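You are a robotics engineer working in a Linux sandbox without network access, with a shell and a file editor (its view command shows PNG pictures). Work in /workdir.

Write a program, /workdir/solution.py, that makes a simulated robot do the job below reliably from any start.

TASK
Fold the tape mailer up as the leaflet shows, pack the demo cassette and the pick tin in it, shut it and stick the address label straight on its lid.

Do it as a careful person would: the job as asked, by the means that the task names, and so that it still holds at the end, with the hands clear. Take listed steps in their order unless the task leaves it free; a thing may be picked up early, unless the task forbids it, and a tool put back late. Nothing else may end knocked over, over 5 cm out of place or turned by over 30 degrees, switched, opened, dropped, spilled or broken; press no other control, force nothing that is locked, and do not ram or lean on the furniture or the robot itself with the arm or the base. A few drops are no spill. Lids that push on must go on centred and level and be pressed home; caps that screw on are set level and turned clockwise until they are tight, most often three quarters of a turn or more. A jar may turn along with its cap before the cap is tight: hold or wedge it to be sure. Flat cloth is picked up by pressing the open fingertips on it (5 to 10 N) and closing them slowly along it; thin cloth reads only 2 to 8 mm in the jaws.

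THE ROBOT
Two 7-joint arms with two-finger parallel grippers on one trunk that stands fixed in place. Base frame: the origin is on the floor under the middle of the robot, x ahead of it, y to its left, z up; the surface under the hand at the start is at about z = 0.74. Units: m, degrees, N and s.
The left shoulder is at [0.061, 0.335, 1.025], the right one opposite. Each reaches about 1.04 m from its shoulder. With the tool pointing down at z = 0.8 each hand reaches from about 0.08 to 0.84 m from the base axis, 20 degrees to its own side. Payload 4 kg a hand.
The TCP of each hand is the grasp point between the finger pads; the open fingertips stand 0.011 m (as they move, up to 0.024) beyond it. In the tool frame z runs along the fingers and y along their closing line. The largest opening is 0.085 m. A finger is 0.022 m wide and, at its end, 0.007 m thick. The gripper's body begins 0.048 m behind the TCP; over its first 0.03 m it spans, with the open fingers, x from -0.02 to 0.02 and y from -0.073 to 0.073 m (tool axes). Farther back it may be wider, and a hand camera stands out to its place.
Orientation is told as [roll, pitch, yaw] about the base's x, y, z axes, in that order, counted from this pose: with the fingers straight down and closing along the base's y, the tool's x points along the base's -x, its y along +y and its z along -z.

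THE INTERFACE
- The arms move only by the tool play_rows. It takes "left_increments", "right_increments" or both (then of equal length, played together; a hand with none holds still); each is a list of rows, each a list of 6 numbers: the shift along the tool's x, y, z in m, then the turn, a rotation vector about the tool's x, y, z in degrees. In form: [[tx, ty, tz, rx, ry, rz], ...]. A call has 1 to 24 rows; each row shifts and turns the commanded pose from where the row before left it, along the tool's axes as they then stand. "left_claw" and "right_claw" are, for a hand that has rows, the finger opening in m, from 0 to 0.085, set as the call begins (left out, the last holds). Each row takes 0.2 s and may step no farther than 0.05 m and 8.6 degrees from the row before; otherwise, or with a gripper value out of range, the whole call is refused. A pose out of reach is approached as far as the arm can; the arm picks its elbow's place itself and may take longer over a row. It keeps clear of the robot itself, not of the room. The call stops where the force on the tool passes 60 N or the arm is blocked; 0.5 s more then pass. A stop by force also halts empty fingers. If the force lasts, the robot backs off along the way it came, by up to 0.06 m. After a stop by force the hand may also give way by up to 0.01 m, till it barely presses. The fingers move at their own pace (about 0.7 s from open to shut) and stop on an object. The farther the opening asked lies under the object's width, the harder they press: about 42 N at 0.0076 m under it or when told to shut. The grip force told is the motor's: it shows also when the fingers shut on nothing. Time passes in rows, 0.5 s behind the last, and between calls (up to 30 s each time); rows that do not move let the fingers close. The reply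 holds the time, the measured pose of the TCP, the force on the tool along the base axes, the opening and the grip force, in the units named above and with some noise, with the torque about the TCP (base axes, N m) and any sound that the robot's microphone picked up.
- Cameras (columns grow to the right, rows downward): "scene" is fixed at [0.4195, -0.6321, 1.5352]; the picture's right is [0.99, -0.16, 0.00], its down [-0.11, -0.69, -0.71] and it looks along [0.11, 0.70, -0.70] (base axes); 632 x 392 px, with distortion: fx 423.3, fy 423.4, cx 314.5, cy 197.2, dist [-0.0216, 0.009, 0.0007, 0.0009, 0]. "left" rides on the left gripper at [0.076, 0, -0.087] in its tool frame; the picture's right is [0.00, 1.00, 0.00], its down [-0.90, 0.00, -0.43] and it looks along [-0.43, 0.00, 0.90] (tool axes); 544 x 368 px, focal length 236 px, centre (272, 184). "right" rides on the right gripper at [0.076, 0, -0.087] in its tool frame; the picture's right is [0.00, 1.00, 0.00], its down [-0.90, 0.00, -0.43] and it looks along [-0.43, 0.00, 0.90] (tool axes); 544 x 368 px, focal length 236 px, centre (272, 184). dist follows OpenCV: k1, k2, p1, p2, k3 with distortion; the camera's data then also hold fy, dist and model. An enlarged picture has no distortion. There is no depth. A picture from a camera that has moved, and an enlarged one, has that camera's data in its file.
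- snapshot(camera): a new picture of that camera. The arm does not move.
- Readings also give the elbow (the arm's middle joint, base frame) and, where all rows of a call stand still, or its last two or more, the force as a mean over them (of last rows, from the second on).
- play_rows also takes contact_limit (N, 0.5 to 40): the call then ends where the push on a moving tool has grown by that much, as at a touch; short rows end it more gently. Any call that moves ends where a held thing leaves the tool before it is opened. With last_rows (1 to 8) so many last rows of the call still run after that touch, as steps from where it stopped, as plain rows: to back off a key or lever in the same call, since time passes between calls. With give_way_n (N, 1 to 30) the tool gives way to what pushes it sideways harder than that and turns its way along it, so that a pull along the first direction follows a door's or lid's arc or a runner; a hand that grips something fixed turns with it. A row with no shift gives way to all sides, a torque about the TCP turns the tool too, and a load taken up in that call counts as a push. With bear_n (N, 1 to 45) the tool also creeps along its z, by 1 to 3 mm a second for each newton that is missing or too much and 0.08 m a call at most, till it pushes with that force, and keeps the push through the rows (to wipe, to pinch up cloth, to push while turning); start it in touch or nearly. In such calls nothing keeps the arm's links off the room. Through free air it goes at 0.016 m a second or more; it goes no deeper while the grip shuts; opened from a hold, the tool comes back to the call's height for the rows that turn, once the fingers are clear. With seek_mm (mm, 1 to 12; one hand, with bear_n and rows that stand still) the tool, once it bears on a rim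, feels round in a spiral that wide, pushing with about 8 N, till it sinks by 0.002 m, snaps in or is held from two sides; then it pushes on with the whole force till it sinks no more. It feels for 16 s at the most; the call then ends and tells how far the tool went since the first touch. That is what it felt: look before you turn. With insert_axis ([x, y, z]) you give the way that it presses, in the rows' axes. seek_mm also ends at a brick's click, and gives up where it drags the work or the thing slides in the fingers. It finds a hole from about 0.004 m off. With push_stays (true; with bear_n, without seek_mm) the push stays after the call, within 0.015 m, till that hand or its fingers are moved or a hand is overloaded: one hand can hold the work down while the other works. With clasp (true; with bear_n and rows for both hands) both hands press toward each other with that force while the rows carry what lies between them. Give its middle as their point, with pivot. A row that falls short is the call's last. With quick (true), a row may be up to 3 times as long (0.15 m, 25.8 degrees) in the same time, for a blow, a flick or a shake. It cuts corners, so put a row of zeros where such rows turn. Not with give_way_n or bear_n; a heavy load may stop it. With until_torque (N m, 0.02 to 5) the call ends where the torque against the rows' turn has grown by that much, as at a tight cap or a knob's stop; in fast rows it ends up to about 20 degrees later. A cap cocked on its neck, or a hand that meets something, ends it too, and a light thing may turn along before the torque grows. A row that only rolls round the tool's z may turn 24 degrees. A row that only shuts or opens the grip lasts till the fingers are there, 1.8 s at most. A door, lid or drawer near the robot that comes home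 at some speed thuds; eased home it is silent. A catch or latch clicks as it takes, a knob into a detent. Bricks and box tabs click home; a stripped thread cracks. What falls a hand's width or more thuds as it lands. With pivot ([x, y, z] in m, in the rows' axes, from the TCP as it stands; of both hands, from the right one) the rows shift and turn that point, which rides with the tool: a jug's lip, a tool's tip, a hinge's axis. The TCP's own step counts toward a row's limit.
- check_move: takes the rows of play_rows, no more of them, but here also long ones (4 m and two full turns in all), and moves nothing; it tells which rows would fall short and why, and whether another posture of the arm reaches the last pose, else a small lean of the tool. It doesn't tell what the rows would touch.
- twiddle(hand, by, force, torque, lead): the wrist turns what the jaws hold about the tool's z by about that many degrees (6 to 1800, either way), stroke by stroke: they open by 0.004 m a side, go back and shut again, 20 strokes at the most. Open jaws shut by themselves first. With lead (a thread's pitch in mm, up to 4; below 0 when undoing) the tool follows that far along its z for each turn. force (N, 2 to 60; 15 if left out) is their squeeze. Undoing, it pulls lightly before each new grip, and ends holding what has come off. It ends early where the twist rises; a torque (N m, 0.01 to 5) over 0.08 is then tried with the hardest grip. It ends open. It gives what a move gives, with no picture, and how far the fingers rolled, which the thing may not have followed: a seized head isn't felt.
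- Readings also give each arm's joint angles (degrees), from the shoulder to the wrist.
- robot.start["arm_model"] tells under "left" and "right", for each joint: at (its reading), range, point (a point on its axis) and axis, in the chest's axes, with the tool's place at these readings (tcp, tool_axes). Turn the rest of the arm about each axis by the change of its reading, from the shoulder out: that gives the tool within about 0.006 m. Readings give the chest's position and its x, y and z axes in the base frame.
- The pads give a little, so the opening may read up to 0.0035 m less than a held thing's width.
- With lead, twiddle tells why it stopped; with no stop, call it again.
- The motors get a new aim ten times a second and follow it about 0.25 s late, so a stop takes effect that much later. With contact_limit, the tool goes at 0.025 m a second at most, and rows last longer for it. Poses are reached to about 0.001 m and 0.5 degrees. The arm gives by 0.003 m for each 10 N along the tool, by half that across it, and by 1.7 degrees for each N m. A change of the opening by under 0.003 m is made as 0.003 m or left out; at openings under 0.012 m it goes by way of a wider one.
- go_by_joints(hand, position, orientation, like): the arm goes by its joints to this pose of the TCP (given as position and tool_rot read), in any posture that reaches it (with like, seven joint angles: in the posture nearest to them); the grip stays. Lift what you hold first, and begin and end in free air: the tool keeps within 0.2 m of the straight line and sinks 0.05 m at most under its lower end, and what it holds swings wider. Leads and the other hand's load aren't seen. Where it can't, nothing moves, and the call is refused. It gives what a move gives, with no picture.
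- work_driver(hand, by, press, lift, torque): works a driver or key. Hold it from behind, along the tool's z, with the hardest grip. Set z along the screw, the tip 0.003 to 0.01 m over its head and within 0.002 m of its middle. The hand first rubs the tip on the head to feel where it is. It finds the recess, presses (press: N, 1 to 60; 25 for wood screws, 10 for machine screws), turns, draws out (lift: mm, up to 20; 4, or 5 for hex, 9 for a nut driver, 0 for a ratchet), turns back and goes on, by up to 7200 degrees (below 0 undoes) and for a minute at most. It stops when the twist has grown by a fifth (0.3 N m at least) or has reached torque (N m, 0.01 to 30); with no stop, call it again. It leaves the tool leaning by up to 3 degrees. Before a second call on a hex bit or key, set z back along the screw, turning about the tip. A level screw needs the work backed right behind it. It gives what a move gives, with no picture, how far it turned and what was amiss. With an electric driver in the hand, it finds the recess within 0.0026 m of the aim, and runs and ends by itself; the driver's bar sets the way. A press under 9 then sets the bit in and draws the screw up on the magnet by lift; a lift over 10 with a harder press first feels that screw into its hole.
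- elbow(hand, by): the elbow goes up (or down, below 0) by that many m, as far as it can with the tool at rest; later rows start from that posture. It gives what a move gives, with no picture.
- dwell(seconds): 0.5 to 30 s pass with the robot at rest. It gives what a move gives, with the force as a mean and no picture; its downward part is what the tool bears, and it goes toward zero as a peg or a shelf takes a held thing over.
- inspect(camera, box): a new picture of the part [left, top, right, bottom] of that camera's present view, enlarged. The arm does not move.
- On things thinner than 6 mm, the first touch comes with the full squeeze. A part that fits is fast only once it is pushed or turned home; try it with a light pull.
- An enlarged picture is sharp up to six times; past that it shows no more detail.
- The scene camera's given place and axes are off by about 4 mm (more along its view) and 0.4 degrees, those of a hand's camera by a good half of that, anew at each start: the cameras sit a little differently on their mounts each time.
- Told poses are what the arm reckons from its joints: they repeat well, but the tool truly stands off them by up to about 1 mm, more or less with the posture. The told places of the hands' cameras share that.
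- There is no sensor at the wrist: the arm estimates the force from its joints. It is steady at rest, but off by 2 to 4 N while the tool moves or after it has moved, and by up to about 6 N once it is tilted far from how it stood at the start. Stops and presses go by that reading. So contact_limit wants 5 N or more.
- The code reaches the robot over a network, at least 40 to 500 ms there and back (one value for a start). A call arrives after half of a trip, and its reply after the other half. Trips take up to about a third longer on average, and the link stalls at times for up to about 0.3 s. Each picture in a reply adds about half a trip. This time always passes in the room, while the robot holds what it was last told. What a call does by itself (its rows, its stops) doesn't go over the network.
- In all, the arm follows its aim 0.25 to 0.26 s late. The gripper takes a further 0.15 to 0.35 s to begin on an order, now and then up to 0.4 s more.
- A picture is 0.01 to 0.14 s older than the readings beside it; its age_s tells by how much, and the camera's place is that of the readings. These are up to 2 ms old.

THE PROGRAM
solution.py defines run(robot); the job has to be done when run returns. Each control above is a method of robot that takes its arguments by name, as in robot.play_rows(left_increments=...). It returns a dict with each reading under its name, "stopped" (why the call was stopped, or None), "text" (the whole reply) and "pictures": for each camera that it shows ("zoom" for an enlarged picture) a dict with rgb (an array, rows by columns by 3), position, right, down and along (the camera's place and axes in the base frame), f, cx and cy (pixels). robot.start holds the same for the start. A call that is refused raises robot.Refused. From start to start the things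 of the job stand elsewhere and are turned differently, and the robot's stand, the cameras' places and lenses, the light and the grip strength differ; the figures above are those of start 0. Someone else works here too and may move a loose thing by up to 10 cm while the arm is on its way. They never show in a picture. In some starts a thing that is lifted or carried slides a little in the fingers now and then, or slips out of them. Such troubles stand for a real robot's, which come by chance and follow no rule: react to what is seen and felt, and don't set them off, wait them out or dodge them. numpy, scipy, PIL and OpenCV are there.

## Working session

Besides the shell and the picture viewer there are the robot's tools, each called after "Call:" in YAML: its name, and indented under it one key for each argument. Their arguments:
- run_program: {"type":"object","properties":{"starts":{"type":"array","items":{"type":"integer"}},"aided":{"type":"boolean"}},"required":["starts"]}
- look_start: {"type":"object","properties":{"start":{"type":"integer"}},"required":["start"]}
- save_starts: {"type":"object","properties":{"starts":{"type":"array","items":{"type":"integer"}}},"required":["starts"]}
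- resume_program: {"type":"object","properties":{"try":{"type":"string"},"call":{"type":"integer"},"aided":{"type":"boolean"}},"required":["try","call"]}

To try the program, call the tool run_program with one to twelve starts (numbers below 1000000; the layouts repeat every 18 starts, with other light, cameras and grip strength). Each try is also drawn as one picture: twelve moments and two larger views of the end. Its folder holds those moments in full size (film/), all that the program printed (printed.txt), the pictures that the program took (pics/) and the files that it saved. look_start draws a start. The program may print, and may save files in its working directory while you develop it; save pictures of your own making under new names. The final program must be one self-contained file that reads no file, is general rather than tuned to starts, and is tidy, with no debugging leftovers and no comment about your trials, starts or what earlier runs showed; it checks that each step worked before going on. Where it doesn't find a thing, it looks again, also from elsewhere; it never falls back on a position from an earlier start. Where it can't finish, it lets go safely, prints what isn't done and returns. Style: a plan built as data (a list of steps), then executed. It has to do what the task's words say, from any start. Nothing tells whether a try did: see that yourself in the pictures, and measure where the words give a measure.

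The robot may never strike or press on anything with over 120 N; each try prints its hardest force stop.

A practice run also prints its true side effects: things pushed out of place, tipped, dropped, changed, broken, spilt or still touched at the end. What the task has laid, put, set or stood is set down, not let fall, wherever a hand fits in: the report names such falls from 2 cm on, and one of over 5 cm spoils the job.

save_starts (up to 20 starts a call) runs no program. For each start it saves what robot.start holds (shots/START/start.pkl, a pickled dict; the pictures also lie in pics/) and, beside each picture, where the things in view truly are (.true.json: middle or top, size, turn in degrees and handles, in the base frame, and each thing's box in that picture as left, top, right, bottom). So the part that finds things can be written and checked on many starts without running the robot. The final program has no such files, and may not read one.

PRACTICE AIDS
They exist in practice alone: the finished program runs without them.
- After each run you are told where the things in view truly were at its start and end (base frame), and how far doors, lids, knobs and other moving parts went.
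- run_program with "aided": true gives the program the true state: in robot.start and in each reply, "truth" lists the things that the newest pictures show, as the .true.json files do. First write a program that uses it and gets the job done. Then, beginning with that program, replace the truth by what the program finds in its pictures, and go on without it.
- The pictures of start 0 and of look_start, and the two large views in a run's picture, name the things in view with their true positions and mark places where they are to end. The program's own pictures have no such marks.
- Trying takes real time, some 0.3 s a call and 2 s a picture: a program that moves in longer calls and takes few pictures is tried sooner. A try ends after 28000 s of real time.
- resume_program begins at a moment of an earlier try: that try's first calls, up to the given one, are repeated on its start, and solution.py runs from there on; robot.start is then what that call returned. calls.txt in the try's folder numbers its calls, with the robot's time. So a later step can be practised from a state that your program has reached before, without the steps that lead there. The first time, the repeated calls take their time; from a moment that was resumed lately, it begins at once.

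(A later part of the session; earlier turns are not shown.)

Call:
run_program:
  starts: [38,41,44,49]
  aided: true

```text
start 38: the program ran to its end; ended at 607 s after 328 calls; force stops 0; side effects: none; picture: runs/084_start38/film.png
truly, at the start (base frame, m): tape mailer middle [0.472, 0.202, 0.742], turned -119.0 degrees; demo cassette middle [0.554, 0.484, 0.786], turned -57.0 degrees; tape mailer inside top [0.475, 0.2, 0.743], turned -119.0 degrees; pick tin middle [0.496, 0.445, 0.76], turned -57.0 degrees; address label middle [0.497, -0.214, 0.816], turned -98.0 degrees; tape mailer right inner wall middle [0.388, 0.052, 0.742], turned to -0.0 degrees (shut 90.0, open 0.0); tape mailer right wall top middle [0.403, 0.078, 0.742], turned to -0.0 degrees (shut 90.0, open 0.0); order board middle [0.529, 0.467, 0.752], turned -57.0 degrees; tape mailer right outer wall middle [0.418, 0.105, 0.742], turned to -0.0 degrees (shut 90.0, open 0.0); tape mailer right back ear middle [0.488, 0.077, 0.742], turned to -0.0 degrees (shut 90.0, open 0.0); tape mailer right front ear middle [0.357, 0.15, 0.742], turned to 0.0 degrees (shut 90.0, open 0.0); red synthesizer lead middle [0.696, 0.615, 0.75]; tape mailer right lid wing middle [0.559, 0.048, 0.742], turned to 0.0 degrees (shut 90.0, open 0.0); tape mailer left inner wall middle [0.555, 0.352, 0.741], turned to -0.0 degrees (shut 90.0, open 0.0); yellow synthesizer lead middle [0.697, 0.673, 0.75]; tape mailer back wall middle [0.539, 0.165, 0.742], turned to -0.0 degrees (shut 90.0, open 0.0)
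truly, at the end (base frame, m): tape mailer middle [0.419, 0.273, 0.741], turned 67.0 degrees; demo cassette middle [0.556, 0.484, 0.786], turned -55.0 degrees; tape mailer inside top [0.416, 0.274, 0.743], turned 67.0 degrees; pick tin middle [0.499, 0.444, 0.76], turned -55.0 degrees; address label middle [0.497, -0.214, 0.816], turned -98.0 degrees; tape mailer tuck flap middle [0.363, 0.297, 0.913], turned to 20.2 degrees (shut 90.0, open 0.0); tape mailer right lid wing middle [0.4, 0.381, 0.844], turned to 1.4 degrees (shut 90.0, open 0.0); tape mailer lid middle [0.363, 0.297, 0.843], turned to -0.5 degrees (shut 90.0, open 0.0); tape mailer left lid wing middle [0.327, 0.213, 0.843], turned to -0.6 degrees (shut 90.0, open 0.0); tape mailer right inner wall middle [0.461, 0.37, 0.802], turned to 54.1 degrees (shut 90.0, open 0.0); tape mailer back wall middle [0.371, 0.293, 0.769], turned to 83.5 degrees (shut 90.0, open 0.0); tape mailer right back ear middle [0.423, 0.359, 0.77], turned to 87.6 degrees (shut 90.0, open 0.0); tape mailer right wall top middle [0.469, 0.388, 0.781], turned to 43.7 degrees (shut 90.0, open 0.0); tape mailer left inner wall middle [0.351, 0.115, 0.742], turned to -0.1 degrees (shut 90.0, open 0.0); tape mailer right outer wall middle [0.461, 0.368, 0.759], turned to 40.5 degrees (shut 90.0, open 0.0); tape mailer right front ear middle [0.48, 0.335, 0.77], turned to 87.0 degrees (shut 90.0, open 0.0)
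truly, parts that move: tape mailer right inner wall turns from 90 (shut) to 0 (open) degrees: -0 at the start, -0 to 101 on the way, 54.1 at the end; tape mailer right wall top turns from 90 (shut) to 0 (open) degrees: -0 at the start, -0 to 98.3 on the way, 43.7 at the end; tape mailer right outer wall turns from 90 (shut) to 0 (open) degrees: -0 at the start, -0.1 to 90.9 on the way, 40.5 at the end; tape mailer right back ear turns from 90 (shut) to 0 (open) degrees: -0 at the start, -27 to 151.9 on the way, 87.6 at the end; tape mailer right front ear turns from 90 (shut) to 0 (open) degrees: 0 at the start, -33.4 to 152.3 on the way, 87 at the end; tape mailer right lid wing turns from 90 (shut) to 0 (open) degrees: 0 at the start, -3.5 to 1.5 on the way, 1.4 at the end; tape mailer left inner wall turns from 90 (shut) to 0 (open) degrees: -0 at the start, -0.1 to -0 on the way, -0.1 at the end; tape mailer back wall turns from 90 (shut) to 0 (open) degrees: -0 at the start, -0 to 147.9 on the way, 83.5 at the end
Gave up (it did not work in 3 attempts). Not done: roll the left side over its ears; turn the right ears in; roll the right side over its ears; pack the cassette; pack the pick tin; turn the left wing in; turn the right wing in; bend the tuck flap; shut the lid; stick the label on

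start 41: the program ran to its end; ended at 787 s after 439 calls; force stops 0; side effects: post label is still touched; picture: runs/084_start41/film.png
truly, at the start (base frame, m): tape mailer middle [0.489, 0.198, 0.741], turned -128.0 degrees; demo cassette middle [0.524, 0.427, 0.786], turned -116.0 degrees; tape mailer inside top [0.492, 0.196, 0.743], turned -128.0 degrees; pick tin middle [0.461, 0.457, 0.76], turned -116.0 degrees; address label middle [0.522, -0.27, 0.816], turned -59.0 degrees; tape mailer right inner wall middle [0.383, 0.063, 0.741], turned to -0.0 degrees (shut 90.0, open 0.0); tape mailer right wall top middle [0.401, 0.087, 0.741], turned to -0.0 degrees (shut 90.0, open 0.0); tape mailer right outer wall middle [0.42, 0.111, 0.741], turned to -0.0 degrees (shut 90.0, open 0.0); order board middle [0.497, 0.44, 0.751], turned -116.0 degrees; tape mailer right back ear middle [0.485, 0.072, 0.741], turned to 0.0 degrees (shut 90.0, open 0.0); tape mailer right front ear middle [0.368, 0.165, 0.741], turned to -0.0 degrees (shut 90.0, open 0.0); tape mailer left front ear middle [0.493, 0.324, 0.741], turned to -0.0 degrees (shut 90.0, open 0.0); tape mailer right lid wing middle [0.551, 0.032, 0.741], turned to 0.0 degrees (shut 90.0, open 0.0); tape mailer left inner wall middle [0.596, 0.333, 0.741], turned to -0.0 degrees (shut 90.0, open 0.0); tape mailer left wall top middle [0.577, 0.31, 0.741], turned to -0.0 degrees (shut 90.0, open 0.0); tape mailer left outer wall middle [0.558, 0.285, 0.741], turned to -0.0 degrees (shut 90.0, open 0.0)
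truly, at the end (base frame, m): address label middle [0.524, -0.088, 0.904], turned -36.0 degrees; tape mailer right wall top middle [0.496, 0.126, 0.797], turned to 86.7 degrees (shut 90.0, open 0.0); tape mailer left wall top middle [0.52, -0.032, 0.797], turned to 90.3 degrees (shut 90.0, open 0.0); tape mailer right lid wing middle [0.496, 0.119, 0.774], turned to 88.9 degrees (shut 90.0, open 0.0); tape mailer right outer wall middle [0.495, 0.13, 0.769], turned to 89.5 degrees (shut 90.0, open 0.0); tape mailer left lid wing middle [0.518, -0.025, 0.774], turned to 88.9 degrees (shut 90.0, open 0.0); tape mailer right inner wall middle [0.497, 0.123, 0.77], turned to 92.5 degrees (shut 90.0, open 0.0); tape mailer left outer wall middle [0.521, -0.035, 0.769], turned to 89.5 degrees (shut 90.0, open 0.0); tape mailer left inner wall middle [0.52, -0.028, 0.77], turned to 89.0 degrees (shut 90.0, open 0.0); label feeder middle [0.569, -0.241, 0.777], turned -59.0 degrees; tape mailer lid middle [0.508, 0.047, 0.794], turned to 91.5 degrees (shut 90.0, open 0.0); tape mailer back wall middle [0.46, 0.04, 0.769], turned to 91.3 degrees (shut 90.0, open 0.0); tape mailer tuck flap middle [0.554, 0.054, 0.768], turned to 88.0 degrees (shut 90.0, open 0.0); tape mailer front wall middle [0.557, 0.055, 0.769], turned to 89.2 degrees (shut 90.0, open 0.0); order board middle [0.497, 0.44, 0.751], turned -116.0 degrees; mailer leaflet middle [0.882, 0.111, 0.873], turned -84.0 degrees
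truly, parts that move: tape mailer right inner wall turns from 90 (shut) to 0 (open) degrees: -0 at the start, -0 to 135.9 on the way, 92.5 at the end; tape mailer right wall top turns from 90 (shut) to 0 (open) degrees: -0 at the start, -0 to 94.6 on the way, 86.7 at the end; tape mailer right outer wall turns from 90 (shut) to 0 (open) degrees: -0 at the start, -0.1 to 92 on the way, 89.5 at the end; tape mailer right back ear turns from 90 (shut) to 0 (open) degrees: 0 at the start, -22.9 to 153.3 on the way, 89.4 at the end; tape mailer right front ear turns from 90 (shut) to 0 (open) degrees: -0 at the start, -11.7 to 152.5 on the way, 89.4 at the end; tape mailer left front ear turns from 90 (shut) to 0 (open) degrees: -0 at the start, -27.9 to 154.9 on the way, 89.4 at the end; tape mailer right lid wing turns from 90 (shut) to 0 (open) degrees: 0 at the start, 0 to 150.1 on the way, 88.9 at the end; tape mailer left inner wall turns from 90 (shut) to 0 (open) degrees: -0 at the start, -0 to 138.1 on the way, 89 at the end
stick the label on: the address label was not found
stick the label on: the address label was not found
Gave up (it did not work in 3 attempts). Not done: stick the label on

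start 44: the program ran to its end; ended at 572 s after 358 calls; force stops 0; side effects: none; picture: runs/084_start44/film.png
truly, at the start (base frame, m): tape mailer middle [0.634, -0.029, 0.741], turned -89.0 degrees; demo cassette middle [0.735, 0.334, 0.786], turned 46.0 degrees; tape mailer inside top [0.638, -0.029, 0.743], turned -89.0 degrees; pick tin middle [0.785, 0.284, 0.76], turned 46.0 degrees; address label middle [0.589, -0.359, 0.816], turned -82.0 degrees; tape mailer right front ear middle [0.561, -0.131, 0.741], turned to -0.0 degrees (shut 90.0, open 0.0); tape mailer right inner wall middle [0.637, -0.201, 0.741], turned to -0.0 degrees (shut 90.0, open 0.0); label feeder middle [0.644, -0.351, 0.777], turned -82.0 degrees; tape mailer right wall top middle [0.636, -0.171, 0.741], turned to -0.0 degrees (shut 90.0, open 0.0); tape mailer right outer wall middle [0.636, -0.14, 0.741], turned to -0.0 degrees (shut 90.0, open 0.0); tape mailer left inner wall middle [0.632, 0.143, 0.741], turned to -0.0 degrees (shut 90.0, open 0.0); tape mailer left front ear middle [0.558, 0.071, 0.741], turned to -0.0 degrees (shut 90.0, open 0.0); tape mailer left wall top middle [0.632, 0.113, 0.741], turned to -0.0 degrees (shut 90.0, open 0.0); tape mailer front wall middle [0.558, -0.03, 0.741], turned to 0.0 degrees (shut 90.0, open 0.0); tape mailer left outer wall middle [0.633, 0.082, 0.741], turned to -0.0 degrees (shut 90.0, open 0.0); tape mailer right back ear middle [0.711, -0.129, 0.741], turned to 0.0 degrees (shut 90.0, open 0.0)
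truly, at the end (base frame, m): tape mailer middle [0.532, 0.121, 0.741], turned 90.0 degrees; demo cassette middle [0.735, 0.334, 0.786], turned 46.0 degrees; tape mailer inside top [0.528, 0.12, 0.743], turned 90.0 degrees; pick tin middle [0.785, 0.284, 0.76], turned 46.0 degrees; address label middle [0.589, -0.359, 0.816], turned -82.0 degrees; tape mailer right lid wing middle [0.481, 0.212, 0.844], turned to 1.3 degrees (shut 90.0, open 0.0); tape mailer left lid wing middle [0.482, 0.028, 0.844], turned to 0.6 degrees (shut 90.0, open 0.0); tape mailer tuck flap middle [0.486, 0.12, 0.914], turned to 19.0 degrees (shut 90.0, open 0.0); tape mailer right wall top middle [0.532, 0.201, 0.798], turned to 73.9 degrees (shut 90.0, open 0.0); tape mailer left wall top middle [0.533, 0.04, 0.797], turned to 81.7 degrees (shut 90.0, open 0.0); tape mailer lid middle [0.481, 0.12, 0.844], turned to -1.3 degrees (shut 90.0, open 0.0); tape mailer right outer wall middle [0.532, 0.204, 0.769], turned to 89.7 degrees (shut 90.0, open 0.0); tape mailer right inner wall middle [0.532, 0.197, 0.772], turned to 105.1 degrees (shut 90.0, open 0.0); tape mailer left outer wall middle [0.533, 0.037, 0.769], turned to 89.5 degrees (shut 90.0, open 0.0); tape mailer left inner wall middle [0.533, 0.044, 0.771], turned to 97.5 degrees (shut 90.0, open 0.0); tape mailer right front ear middle [0.56, 0.201, 0.768], turned to 89.4 degrees (shut 90.0, open 0.0)
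truly, parts that move: tape mailer right front ear turns from 90 (shut) to 0 (open) degrees: -0 at the start, -27.1 to 151.8 on the way, 89.4 at the end; tape mailer right inner wall turns from 90 (shut) to 0 (open) degrees: -0 at the start, -0 to 134.1 on the way, 105.1 at the end; tape mailer right wall top turns from 90 (shut) to 0 (open) degrees: -0 at the start, -0 to 83.1 on the way, 73.9 at the end; tape mailer right outer wall turns from 90 (shut) to 0 (open) degrees: -0 at the start, -0.1 to 92.1 on the way, 89.7 at the end; tape mailer left inner wall turns from 90 (shut) to 0 (open) degrees: -0 at the start, -0 to 136.1 on the way, 97.5 at the end; tape mailer left front ear turns from 90 (shut) to 0 (open) degrees: -0 at the start, -27.1 to 159.8 on the way, 89.4 at the end; tape mailer left wall top turns from 90 (shut) to 0 (open) degrees: -0 at the start, -0 to 82.7 on the way, 81.7 at the end; tape mailer front wall turns from 90 (shut) to 0 (open) degrees: 0 at the start, 0 to 146.1 on the way, 89.4 at the end
pack the cassette: the cassette does not stay in its place
pack the cassette: the cassette does not stay in its place
pack the cassette: the cassette does not stay in its place
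Gave up (it did not work in 3 attempts). Not done: pack the cassette; pack the pick tin; turn the left wing in; turn the right wing in; bend the tuck flap; shut the lid; stick the label on

start 49: the program ran to its end; ended at 755 s after 507 calls; force stops 0; side effects: post label is still touched; picture: runs/084_start49/film.png
truly, at the start (base frame, m): tape mailer middle [0.628, -0.043, 0.741], turned -22.0 degrees; demo cassette middle [0.564, 0.286, 0.786], turned -143.0 degrees; tape mailer inside top [0.629, -0.039, 0.743], turned -22.0 degrees; pick tin middle [0.522, 0.342, 0.76], turned -143.0 degrees; address label middle [0.56, -0.225, 0.816], turned -106.0 degrees; label feeder middle [0.613, -0.24, 0.777], turned -106.0 degrees; tape mailer left front ear middle [0.506, -0.075, 0.741], turned to -0.0 degrees (shut 90.0, open 0.0); tape mailer front wall middle [0.599, -0.113, 0.741], turned to 0.0 degrees (shut 90.0, open 0.0); tape mailer left outer wall middle [0.525, -0.001, 0.741], turned to -0.0 degrees (shut 90.0, open 0.0); tape mailer right front ear middle [0.693, -0.15, 0.741], turned to -0.0 degrees (shut 90.0, open 0.0); tape mailer left wall top middle [0.496, 0.01, 0.741], turned to -0.0 degrees (shut 90.0, open 0.0); tape mailer left inner wall middle [0.468, 0.021, 0.741], turned to -0.0 degrees (shut 90.0, open 0.0); order board middle [0.546, 0.31, 0.751], turned -143.0 degrees; tape mailer right outer wall middle [0.731, -0.084, 0.741], turned to -0.0 degrees (shut 90.0, open 0.0); tape mailer left back ear middle [0.562, 0.064, 0.741], turned to 0.0 degrees (shut 90.0, open 0.0); tape mailer back wall middle [0.656, 0.028, 0.741], turned to -0.0 degrees (shut 90.0, open 0.0)
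truly, at the end (base frame, m): address label middle [0.534, -0.412, 0.903], turned -174.0 degrees; tape mailer right wall top middle [0.484, 0.043, 0.796], turned to 91.8 degrees (shut 90.0, open 0.0); tape mailer right lid wing middle [0.484, 0.035, 0.774], turned to 88.9 degrees (shut 90.0, open 0.0); tape mailer right outer wall middle [0.483, 0.047, 0.769], turned to 89.5 degrees (shut 90.0, open 0.0); tape mailer lid middle [0.495, -0.036, 0.794], turned to 91.5 degrees (shut 90.0, open 0.0); label feeder middle [0.613, -0.24, 0.777], turned -106.0 degrees; tape mailer back wall middle [0.448, -0.043, 0.769], turned to 91.1 degrees (shut 90.0, open 0.0); tape mailer tuck flap middle [0.542, -0.029, 0.768], turned to 88.0 degrees (shut 90.0, open 0.0); tape mailer front wall middle [0.545, -0.029, 0.769], turned to 89.3 degrees (shut 90.0, open 0.0); tape mailer left wall top middle [0.508, -0.115, 0.797], turned to 84.5 degrees (shut 90.0, open 0.0); order board middle [0.546, 0.31, 0.751], turned -143.0 degrees; tape mailer left inner wall middle [0.507, -0.112, 0.77], turned to 94.8 degrees (shut 90.0, open 0.0); tape mailer left outer wall middle [0.508, -0.119, 0.769], turned to 89.5 degrees (shut 90.0, open 0.0)
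truly, parts that move: tape mailer left front ear turns from 90 (shut) to 0 (open) degrees: -0 at the start, -23.5 to 156.7 on the way, 89.4 at the end; tape mailer front wall turns from 90 (shut) to 0 (open) degrees: 0 at the start, 0 to 144.8 on the way, 89.3 at the end; tape mailer left outer wall turns from 90 (shut) to 0 (open) degrees: -0 at the start, -0 to 90.5 on the way, 89.5 at the end; tape mailer right front ear turns from 90 (shut) to 0 (open) degrees: -0 at the start, -23.5 to 150.3 on the way, 89.4 at the end; tape mailer left wall top turns from 90 (shut) to 0 (open) degrees: -0 at the start, -0 to 85.3 on the way, 84.5 at the end; tape mailer left inner wall turns from 90 (shut) to 0 (open) degrees: -0 at the start, -0 to 138.9 on the way, 94.8 at the end; tape mailer right outer wall turns from 90 (shut) to 0 (open) degrees: -0 at the start, -0.1 to 92.9 on the way, 89.5 at the end; tape mailer left back ear turns from 90 (shut) to 0 (open) degrees: 0 at the start, -19.8 to 160.1 on the way, 89.4 at the end
stick the label on: the label is not in the fingers
stick the label on: out of reach, approached as far as the arm can: row 1 (row 1: joint 6 at its end (1 is at the shoulder); short by 0.003 m and 8.0 degrees)
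Gave up (out of reach, approached as far as the arm can: row 1 (row 1: joint 6 at its end (1 is at the shoulder); short by 0.024 m and 0.0 degrees)). Not done: stick the label on
```

```bash
cd /workdir/src && cat p5_motions.py
```

```text
# -------------------------------------------------------------------------------------- motions
# A motion takes the hands and the mailer's folds. Card springs back, so each fold is taken well
# past its place and held there for a moment.

GLANCE = 'look where the held mailer is'
FRONT = -Y
LID_TOP = 56.0


def lookout(hand, back=10):
    s = SIDE[hand]
    return tip_at((150 * s, back, 200), lean(28 * s), FRONT)


class Flap(namedtuple('Flap', 'hinge out length camera')):
    """A panel that is turned up about a hinge on the table; r runs outward from the hinge."""

    def place(self, r, z):
        return self.hinge + self.out * r + Z * z

    def pad(self, r, z):
        """The open jaws, with the pad of the outer finger here."""
        return tip_at(self.place(r, z), tilted(self.out, 10), self.camera, 30, self.out)

    def tip(self, r, z, tilt=15):
        return tip_at(self.place(r, z), tilted(self.out, tilt), self.camera)

    def behind(self, r, angle):
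        """The shut fingertips behind the panel when it stands at this angle."""
        if angle < 100:
            return self.tip(r * cos(angle) + 12, r * sin(angle), np.interp(angle, [50, 90], [18, 12]))
        return tip_against(self.place(r * cos(angle), CARD / 2 + r * sin(angle)), self.out * sin(angle) - Z * cos(angle),
                           tilted(self.out, 12), self.camera)


def front_flap(x, camera):
    return Flap(np.array([x, -49, 0]), -Y, 55.3, camera)


def tuck_flap(hand):
    return Flap(np.array([12 * SIDE[hand], 198.6, 0]), Y, 49, SIDE[hand] * X)


def hover(arms, folds, hand, flap):
    arms.go(hand, flap.pad(flap.length + 7, 130), gap=30, step=45)


def hold_down(arms, folds, hand, spot, up, camera=FRONT, height=110, force=20):
    """Press the card on the table with the shut fingertips."""
    on = tip_on(np.array([*spot, CARD]), Z, up, camera)
    arms.go(hand, on.shifted(Z * height), on.shifted(Z * 8), gap=0, step=45)
    arms.hold(hand, on, force)


def hold_side(arms, folds, hand, height=110):
    hold_down(arms, folds, hand, (115 * SIDE[hand], -24), lean(45 * SIDE[hand]), height=height)


def tip_up(arms, hand, flap, push):
    """Push a pad against a flat panel's edge and lift it by friction, part of the way. Tells whether it came along."""
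    length = flap.length
    arms.go(hand, flap.pad(length + 8, 9))
    arms.go(hand, flap.pad(length + 7, -2), step=6)
    flap = flap._replace(hinge=flap.hinge + Z * np.clip(arms.give(hand)[2] - 3.5, -2, 1))
    arms.go(hand, flap.pad(length + 7, -0.5), flap.pad(length - 5, -0.5), step=4)
    flap = flap._replace(hinge=flap.hinge + flap.out * np.clip(arms.give(hand) @ flap.out - 3.4, -3, 3))
    arms.go(hand, *[flap.pad((length - push + less) * cos(angle), (length - push + less) * sin(angle) + min(angle / 10, 2) - 0.5)
                    for angle, less in ((2, 0), (6, 0), (10, 0), (15, 0), (21, 0), (28, 1), (35, 2), (43, 3))])
    came = arms.is_loaded(hand)
    arms.go(hand, flap.pad(length * cos(43) + 6, length * sin(43) + 3), flap.pad(length + 8, length * sin(43)))
    return came


def pry(arms, hand, flap, lifted, push=10.5):
    """Stand a flat panel up between the open jaws: tip it up, so that a finger gets under its edge."""
    length = flap.length
    arms.go(hand, flap.pad(length + 8, 110), flap.pad(length + 8, 39), gap=30, step=45)
    if lifted < 10 and not any(tip_up(arms, hand, flap, push + more) for more in (0, 1.5, 2.5)):
        raise Failed('the edge of the card did not come up')
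    arms.go(hand, flap.pad(length + 8, 4),
            *[flap.pad(length * cos(angle) - depth * sin(10) - np.interp(angle, [26, 55], [2, 0]),
                       CARD / 2 + length * sin(angle) - depth * cos(10))
              for angle, depth in ((16, 11), (26, 10), (36, 9), (46, 8), (55, 8), (64, 10), (72, 15), (82, 24))])


def pry_front_wall(arms, folds, hand, flap):
    pry(arms, hand, flap, folds['front'])
    arms.go(hand, flap.pad(63, 64), flap.pad(63, 130))


def crease_front_wall(arms, folds, hand, flap):
    arms.go(hand, flap.tip(72, 130), flap.tip(72, 64), flap.tip(72, 13), gap=0)
    path = [flap.behind(45, angle) for angle in (30, 45, 60, 75, 90, 102, 116, 130, 142, 153)]
    arms.go(hand, *path)
    arms.wait(4)
    arms.go(hand, *path[-3:4:-1], flap.tip(16, 62), flap.tip(30, 130))


def lift_back_wall(arms, folds, hand):
    """Pry the tuck flap up as a handle and draw the lid and the back wall up by it."""
    holder, flap = OTHER[hand], tuck_flap(hand)

    def holding(angle):
        slope = 80 + 0.3 * max(0, angle - 60)
        reach = 150.3 * np.array([0, cos(angle), sin(angle)]) + 25 * np.array([0, cos(slope), sin(slope)])
        return tip_at(reach + (flap.hinge[0], 49, CARD / 2), tilted(Y, 90 - slope), flap.camera)

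    pry(arms, hand, flap, folds['tuck'])
    arms.go(hand, holding(0))
    arms.pinch(hand, 1, 4.5)
    arms.relax(holder)
    arms.go(holder, arms.here(holder).shifted(Z * 30), step=45)
    hold_side(arms, folds, holder, height=38)
    arms.go(hand, *map(holding, (4, 8, 14, 22, 30, 40, 50, 60, 70, 80, 90, 75, 60)))
    arms.go(hand, holding(60), holding(60), holding(60).backed(50), gap=40)


def crease_back_wall(arms, folds, hand):
    wall = Flap(49 * Y, Y, 198.6, SIDE[hand] * X)
    arms.go(hand, wall.tip(150, 205, 12), wall.tip(195, 150, 14), wall.tip(185, 70, 18), wall.tip(155, 50, 20), gap=0, step=40)
    path = [wall.behind(138, angle) for angle in (28, 40, 52, 64, 78, 90, 100, 110, 118)]
    path += [wall.behind(r, angle) for r, angle in ((120, 124), (95, 128), (70, 130), (46, 132), (46, 144), (46, 158))]
    arms.go(hand, *path)
    arms.wait(4)
    above = wall.tip(55, 230, 12)
    arms.go(hand, *path[-2:4:-1], wall.tip(45, 140, 12), above, above.shifted(SIDE[hand] * X * 130))


def fold_ear(arms, folds, hand, wall):
    """Sweep an ear in with the fingertips, low down, so that its wall stays up."""
    s, q = SIDE[hand], 1 if wall == 'back' else -1
    if folds[f'{hand} {wall} ear'] > 70:
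        return

    def behind(angle, slope, r=31):
        along, inward = np.array([0, q * cos(slope), sin(slope)]), np.array([0, -q * sin(slope), cos(slope)])
        point = (80 * s, 49 * q, CARD / 2) + along * 13 + (s * X * cos(angle) + inward * sin(angle)) * r
        return tip_against(point, s * X * sin(angle) - inward * cos(angle), lean(48 * s, -8) if q > 0 else lean(42 * s), FRONT)

    start, end = behind(-30, 86, 36), behind(60, 84)
    arms.go(hand, start.backed(60, 50), start.backed(50), start, gap=0, step=40)
    path = [behind(*place) for place in ((-10, 87, 36), (10, 90, 35), (30, 90, 33), (50, 90), (70, 89), (90, 88),
                                         (110, 86), (130, 84), (143, 82), (153, 80))]
    arms.go(hand, *path)
    arms.wait(4)
    arms.go(hand, path[6], path[5], end, end.backed(50), end.backed(60, 50))


def square_walls(arms, folds, hand):
    """Nudge the front and the back wall upright again, so that the ears lie under the side's top."""
    s = SIDE[hand]
    if folds[f'{OTHER[hand]} outer wall'] > 75:
        return
    places = [(120, -20, 90, 0), (110, -95, 80, 0), (62, -95, 42, 0), (62, -58, 42, 0), (62, -95, 44, 0), (110, -95, 80, 0),
              (150, 0, 100, -10), (150, 115, 90, -10), (95, 115, 85, -10), (95, 57, 92, -5), (95, 95, 95, -10), (160, 95, 100, -10)]
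    arms.go(hand, *[tip_at((s * x, y, z), lean(42 * s, forward), FRONT) for x, y, z, forward in places], gap=0)


def roll_side(arms, folds, hand):
    """Raise a side by its inner wall and roll it over the ears, till it stands between the jaws."""
    s = SIDE[hand]
    out = s * X

    def holding(angle, slope):
        point = (s * (83.5 + 60 * cos(angle) + 35 * cos(slope)), -24, CARD / 2 + 60 * sin(angle) + 35 * sin(slope))
        return tip_at(point, tilted(out, 90 - slope), FRONT)

    def inner_pad(x, z, tilt):
        return tip_at((s * x, -2, z), tilted(out, tilt), FRONT, 45, -out)

    def over(r, angle):
        point = np.array([s * (82 + r * cos(angle)), 0, 56.7 + r * sin(angle)])
        return tip_against(point, out * sin(angle) - Z * cos(angle), tilted(out, 45), FRONT, 45, -out)

    def outer_pad(z, tilt, gap=45):
        return tip_at((85 * s, 0, z), lean(s * tilt, (tilt - 45) / 4.5), FRONT, gap, out)

    if folds[f'{hand} outer wall'] < 25:
        pry(arms, hand, Flap(np.array([143 * s, -24, 0]), out, 55, FRONT),
            folds[f'{hand} wall top'] + folds[f'{hand} inner wall'], push=7.5)
        arms.go(hand, holding(1, 80))
        arms.pinch(hand, 1, 4.5)
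        arms.go(hand, *[holding(angle, 80 + 0.2 * angle) for angle in range(10, 81, 10)])
        arms.go(hand, holding(70, 93), holding(58, 87), holding(48, 78), holding(45, 75).backed(40), gap=45)
    if folds[f'{hand} outer wall'] > 80:
        return arms.go(hand, outer_pad(130, 10, 40), outer_pad(70, 10, 40).shifted(out * 10), outer_pad(30, 10, 40).shifted(out * 10), gap=40)
    arms.go(hand, inner_pad(176, 115, 15), inner_pad(174, 68, 22), gap=45)
    arms.go(hand, *[inner_pad(93.5 + 95 * cos(angle), 95 * sin(angle), np.interp(angle, [45, 90], [22, 42]))
                    for angle in (54, 66, 78, 90, 100)])
    arms.go(hand, over(40, 130), over(36, 150), over(32, 170))
    arms.go(hand, outer_pad(25, 45), outer_pad(21, 35), outer_pad(19, 24))
    arms.go(hand, *[outer_pad(21, 10, 26)] * 2, gap=26)


def click_side(arms, folds, hand):
    """Squeeze a rolled side while the other hand presses on its top, till its tab clicks into the base."""
    s, presser = SIDE[hand], OTHER[hand]

    def astride(x):
        return tip_at((s * x, -19, 37), lean(0, -31), FRONT)

    def on_top(x, z, forward=13):
        return tip_on(np.array([s * x, 13, z]), Z, lean(-48 * s, -forward), FRONT)

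    arms.go(hand, tip_at((72 * s, -4, 28), lean(0, -12), FRONT), astride(71), gap=28)
    arms.go(hand, *[astride(76)] * 3, gap=15)
    if presser in arms.gripping:
        arms.let_go(presser, 50)
        arms.go(presser, tip_on(np.array([-40 * s, 0, 100]), Z, lean(-30 * s, -20), FRONT), on_top(-10, 85, 20), gap=0, step=40)
    else:
        arms.relax(presser)
        arms.go(presser, on_top(-10, 50, 15), step=40)
    arms.go(presser, on_top(40, 76, 17), on_top(84, 72), step=40)
    for x, force in ((84, 30), (82.5, 33), (85.5, 33)):
        arms.go(presser, on_top(x, 66))
        arms.hold(presser, on_top(x, 58), force)
        for middle, gap, rows in 2 * ((79.5, 5, 3), (78, 14, 6), (78, 22, 10)):
            if not arms.clicked:
                arms.go(hand, *[astride(middle)] * rows, gap=gap)
        arms.go(hand, *[astride(77)] * 3, gap=22 if arms.clicked else 13)
        arms.relax(presser)
        if arms.clicked:
            break
    arms.go(presser, on_top(x, 68), on_top(60, 70, 17), on_top(0, 80, 24), on_top(-80, 100, 24))
    arms.go(hand, *[astride(80)] * 7, astride(80).backed(70), gap=30 if arms.clicked else 85)


Grip = namedtuple('Grip', 'hand way_in gap widths')


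def front_wall_grips(folds):
    """Upright, or leaning along the wall for a longer reach."""
    y, grips = -49 - 35 * cos(folds['front']), []
    for hand, s, (along, inward, low) in itertools.product(SIDE, (1, -1), ((0, 0, 26), (30, 8, 33))):
        places = ((y - 25, 150), (y - 25, low + 44), (y - 3, low + 40), (y + 2, low), (-49 + low * sin(inward), low))
        way_in = [tip_at((24 * s + (z - low) * sin(along * s), y, z), lean(along * s, inward), -s * X) for y, z in places]
        grips.append(Grip(hand, way_in, 35, (1, 4.5)))
    return grips


def side_wall_grip(hand, forward=16):
    astride = tip_at((80.4 * SIDE[hand], -14, 33), lean(0, -forward), FRONT)
    return Grip(hand, [astride.backed(90), astride.backed(35), astride], 32, (7.5, 13))


def take(arms, grip):
    arms.go(grip.hand, *grip.way_in, gap=grip.gap, step=40)
    arms.pinch(grip.hand, *grip.widths)


def hold_side_wall(arms, folds, hand, forward=16):
    take(arms, side_wall_grip(hand, forward))
    arms.press(hand, arms.here(hand), 6, step=5)


def lay_cassette(arms, folds, hand, camera):
    """The fingers do not fit beside a flat cassette: stand it against the back wall and lower it on one pad."""
    def holding(tilt, forward=0, rise=0):
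        point = (0, 46 - 8.5 * cos(tilt) - 57 * sin(tilt) - forward, CARD + 8.5 * sin(tilt) + 57 * cos(tilt) + rise)
        return tip_at(point, tilted(FRONT, tilt), camera, 17)

    def propping(slope, depth, tilt):
        point = (0, 43.5 - 17 * sin(slope) - 70 * cos(slope) + depth * sin(tilt), CARD + 70 * sin(slope) - depth * cos(tilt))
        return tip_at(point, tilted(FRONT, tilt), camera, 40, FRONT)

    above = holding(10, 85, 120)
    arms.go(hand, above.shifted(SIDE[hand] * X * 170), above, holding(26, 25, 75), step=35)
    arms.expect_width(hand, 14, 20)
    arms.go(hand, holding(26, 14, 35), holding(26, 3, 10))
    arms.go(hand, holding(26), step=8)
    arms.jaws(hand, 40)
    arms.go(hand, *[propping(*place) for place in ((52, 12, 24), (42, 11, 21), (34, 10, 18), (27, 9, 16), (27, -12, 16))], step=8)
    arms.go(hand, propping(27, -100, 16), step=40)


def lay_tin(arms, folds, hand):
    """Set the tin on the cassette."""
    width = 58 if arms.width(hand) > 49 else 40

    def holding(y, z):
        return tip_at((0, y, z), lean(0, -12), FRONT, width)

    arms.go(hand, holding(-50, 150).shifted(SIDE[hand] * X * 170), holding(-40, 110), step=35)
    arms.expect_width(hand, width - 4, width + 3)
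    arms.go(hand, holding(-10, 70), holding(2, 34))
    arms.go(hand, holding(2, 25.5), step=6)
    arms.jaws(hand, width + 12)
    arms.go(hand, holding(-8, 70), holding(-40, 130), step=40)


def fold_wing(arms, folds, hand):
    s = SIDE[hand]

    def behind(angle):
        point = np.array([s * (72.5 + 33 * cos(angle)), 50.3 - 33 * sin(angle), 93])
        return tip_against(point, np.array([s * sin(angle), cos(angle), 0]), lean(45 * s, -np.interp(angle, [60, 130], [0, 16])), FRONT)

    arms.go(hand, behind(-18).backed(60, 60), behind(-18).backed(50), behind(-18), gap=0, step=40)
    arms.go(hand, *map(behind, (-5, 8, 20, 35, 50, 70, 90, 110, 130, 150)))
    arms.wait(3)
    arms.go(hand, *map(behind, (125, 100, 75)), behind(70).backed(50), behind(70).backed(60, 50))


def hold_corner(arms, folds, hand):
    """Hold the tray by the outer corner of a side wall, clear of the lid."""
    out = SIDE[hand] * X
    on = tip_at(out * 81.5 + Z * 55.5, tilted(out, 55), FRONT, 30, -out)
    arms.go(hand, on.backed(50, 30), on.shifted(Z * 8), gap=30, step=45)
    arms.press(hand, on, 11, creep=0.35, step=6)


def on_lid(x, closed, r):
    """The point r up the lid, and its outer normal, when it has closed by this angle."""
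    return np.array([x, 48.4 - r * sin(closed), 56.6 + r * cos(closed)]), np.array([0, cos(closed), sin(closed)])


def on_tuck(x, closed, angle, r):
    slope = closed + angle
    return on_lid(x, closed, 95)[0] + r * np.array([0, -sin(slope), cos(slope)]), np.array([0, cos(slope), sin(slope)])


def fold_tuck(arms, folds, hand):
    """Bend the tuck flap down by its edge; a push on its face would fold the lid instead."""
    x, closed = 10 * SIDE[hand], folds['back'] + folds['lid'] - 90

    def on_edge(angle, closed=-1, rise=0):
        return tip_at(on_tuck(x, closed, angle - closed, 48.6)[0] + Z * (rise - 1), Z, FRONT)

    start = closed + folds['tuck']
    arms.go(hand, on_edge(start, closed, 45), on_edge(start, closed, 9), gap=0, step=40)
    arms.go(hand, on_edge(start, closed), *[on_edge(angle, np.interp(angle, [start, 90], [closed, -1]))
                                            for angle in np.linspace(start + 6, 90, 6)], step=8)
    arms.go(hand, *[tip_against(*on_tuck(x, -1, angle, 40), Z, FRONT) for angle in (103, 118)], step=8)
    arms.wait(2)
    arms.go(hand, on_edge(90), on_edge(60), tip_at((x, 10, 225), Z, FRONT), step=20)


def close_lid(arms, folds, hand):
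    """With one finger before the tuck flap and one behind the lid, bring the flap down inside the front wall."""
    s = SIDE[hand]
    x, camera = -15 * s, s * X

    def before_tuck(closed, angle, r, tilt, gap=40):
        return tip_against(*on_tuck(x, closed, angle, r), tilted(FRONT, tilt), camera, gap, FRONT)

    def round_both(closed, gap, angle=116, r=35):
        (point, normal), (corner, outward) = on_tuck(x, closed, angle, r), on_lid(x, closed, 95)
        pad = point + normal * CARD / 2 - corner
        tilt = next(tilt for tilt in np.arange(-45, 50, 0.5) if (pad + gap * np.array([0, cos(tilt), sin(tilt)])) @ outward > CARD / 2)
        return before_tuck(closed, angle, r, tilt, gap)

    def behind_lid(closed, r, tilt):
        return tip_against(*on_lid(x, closed, r), tilted(FRONT, tilt), camera, 58, Y)

    start = before_tuck(0, 52, 39, -22)
    arms.go(hand, start.shifted(Z * 45), start, gap=40, step=40)
    arms.go(hand, before_tuck(1, 70, 39, -26), before_tuck(2, 86, 38, -30), before_tuck(2, 100, 37, -33),
            *[round_both(closed, 40) for closed in (2, 10, 19, 28)], step=15)
    arms.go(hand, *[round_both(closed, 49) for closed in (31, 38, 45)], gap=49, step=15)
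    arms.go(hand, round_both(48, 58), round_both(55, 58, 116, 34), round_both(62, 58, 114, 33), round_both(68, 58, 111, 31),
            gap=58, step=12)
    arms.go(hand, behind_lid(70, 49, 0), behind_lid(74, 59, -10), behind_lid(81, 67, -14), behind_lid(93, 71, -14), step=15)
    arms.go(hand, behind_lid(92, 71, -14).shifted(Z * 40), step=15)


def press_home(arms, folds, hand):
    """Press the lid down at its front, and level the top of the side wall."""
    s = SIDE[hand]
    for x, y in ((0, -34), (83 * s, 0)):
        above = tip_at((x, y, LID_TOP + 12), Z, s * X)
        arms.go(hand, above.shifted(Z * 18), above, gap=0)
        arms.press(hand, above.shifted(Z * -12), 6, creep=0.35, step=6)
        arms.relax(hand)
    arms.go(hand, above.shifted(Z * 60))


LABEL_CORNER = np.array([28, -19, 0])
LABEL_PLACE = Frame(20, 0, LID_TOP, 180)       # as the leaflet shows it


def label_grip(azimuth):
    """The level hand at the label's free corner, in the label's frame."""
    return tip_at(LABEL_CORNER, level(azimuth), level(azimuth + 90))


def tipped(grip, pitch, roll, rise=0, pivot=LABEL_CORNER):
    """The hand when it has pitched the label about its short side and rolled it about its long one."""
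    tip = turn(-Y, pitch) @ turn(-X, roll)
    return Pose(pivot + tip @ (grip.at - pivot) + Z * rise, tip @ grip.axes)


def peel_label(arms, hand, grip):
    """Pinch the corner that stands off the feeder and peel the label up."""
    arms.go(hand, tip_at((60, -80, 60), tilted((1, -0.5, 0), 60), np.array([0.3, 1, 1])),
            tipped(grip, 12, 10, 40).backed(30), tipped(grip, 4, 10).backed(30), gap=20, step=40)
    arms.go(hand, tipped(grip, 4, 10), step=10)
    arms.pinch(hand, 0, 2)
    arms.go(hand, tipped(grip, 4, 18, 8), tipped(grip, 4, 22, 20), tipped(grip, 4, 15, 40), step=4)
    arms.go(hand, tipped(grip, 10, 0, 65), step=25)


def lay_label(arms, folds, hand, grip):
    """Set the label's far end on the lid, pin it there with the other hand and draw the fingers out from under it."""
    pin = OTHER[hand]

    def laying(rise):
        return LABEL_PLACE.pose(tipped(grip, 26, 0, rise, pivot=-40 * X))

    def pinning(rise):
        return tip_on(np.array([52, 0, LID_TOP + rise]), Z, lean(25), FRONT)

    arms.go(hand, laying(50), laying(15), step=25)
    arms.go(hand, laying(-1), step=4)
    arms.go(pin, pinning(40), pinning(8), gap=0)
    arms.go(pin, pinning(-2), step=3)
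    arms.jaws(hand, 14)
    arms.go(hand, laying(-1).backed(30), step=4)
    arms.go(hand, laying(60).backed(100))
    arms.go(pin, pinning(30), step=10)


def press_label(arms, folds, hand):
    """Dab the label down all over; a wipe would drag the box."""
    dabs = [tip_on(LABEL_PLACE.points([x, y, rise]), Z, lean(8 * SIDE[hand]), FRONT)
            for x in (-28, 0, 28) for y in (0, -17, 17) for rise in (6, -3, -3, 6)]
    arms.go(hand, dabs[0].shifted(Z * 25), gap=0)
    arms.go(hand, *dabs, step=10)
```

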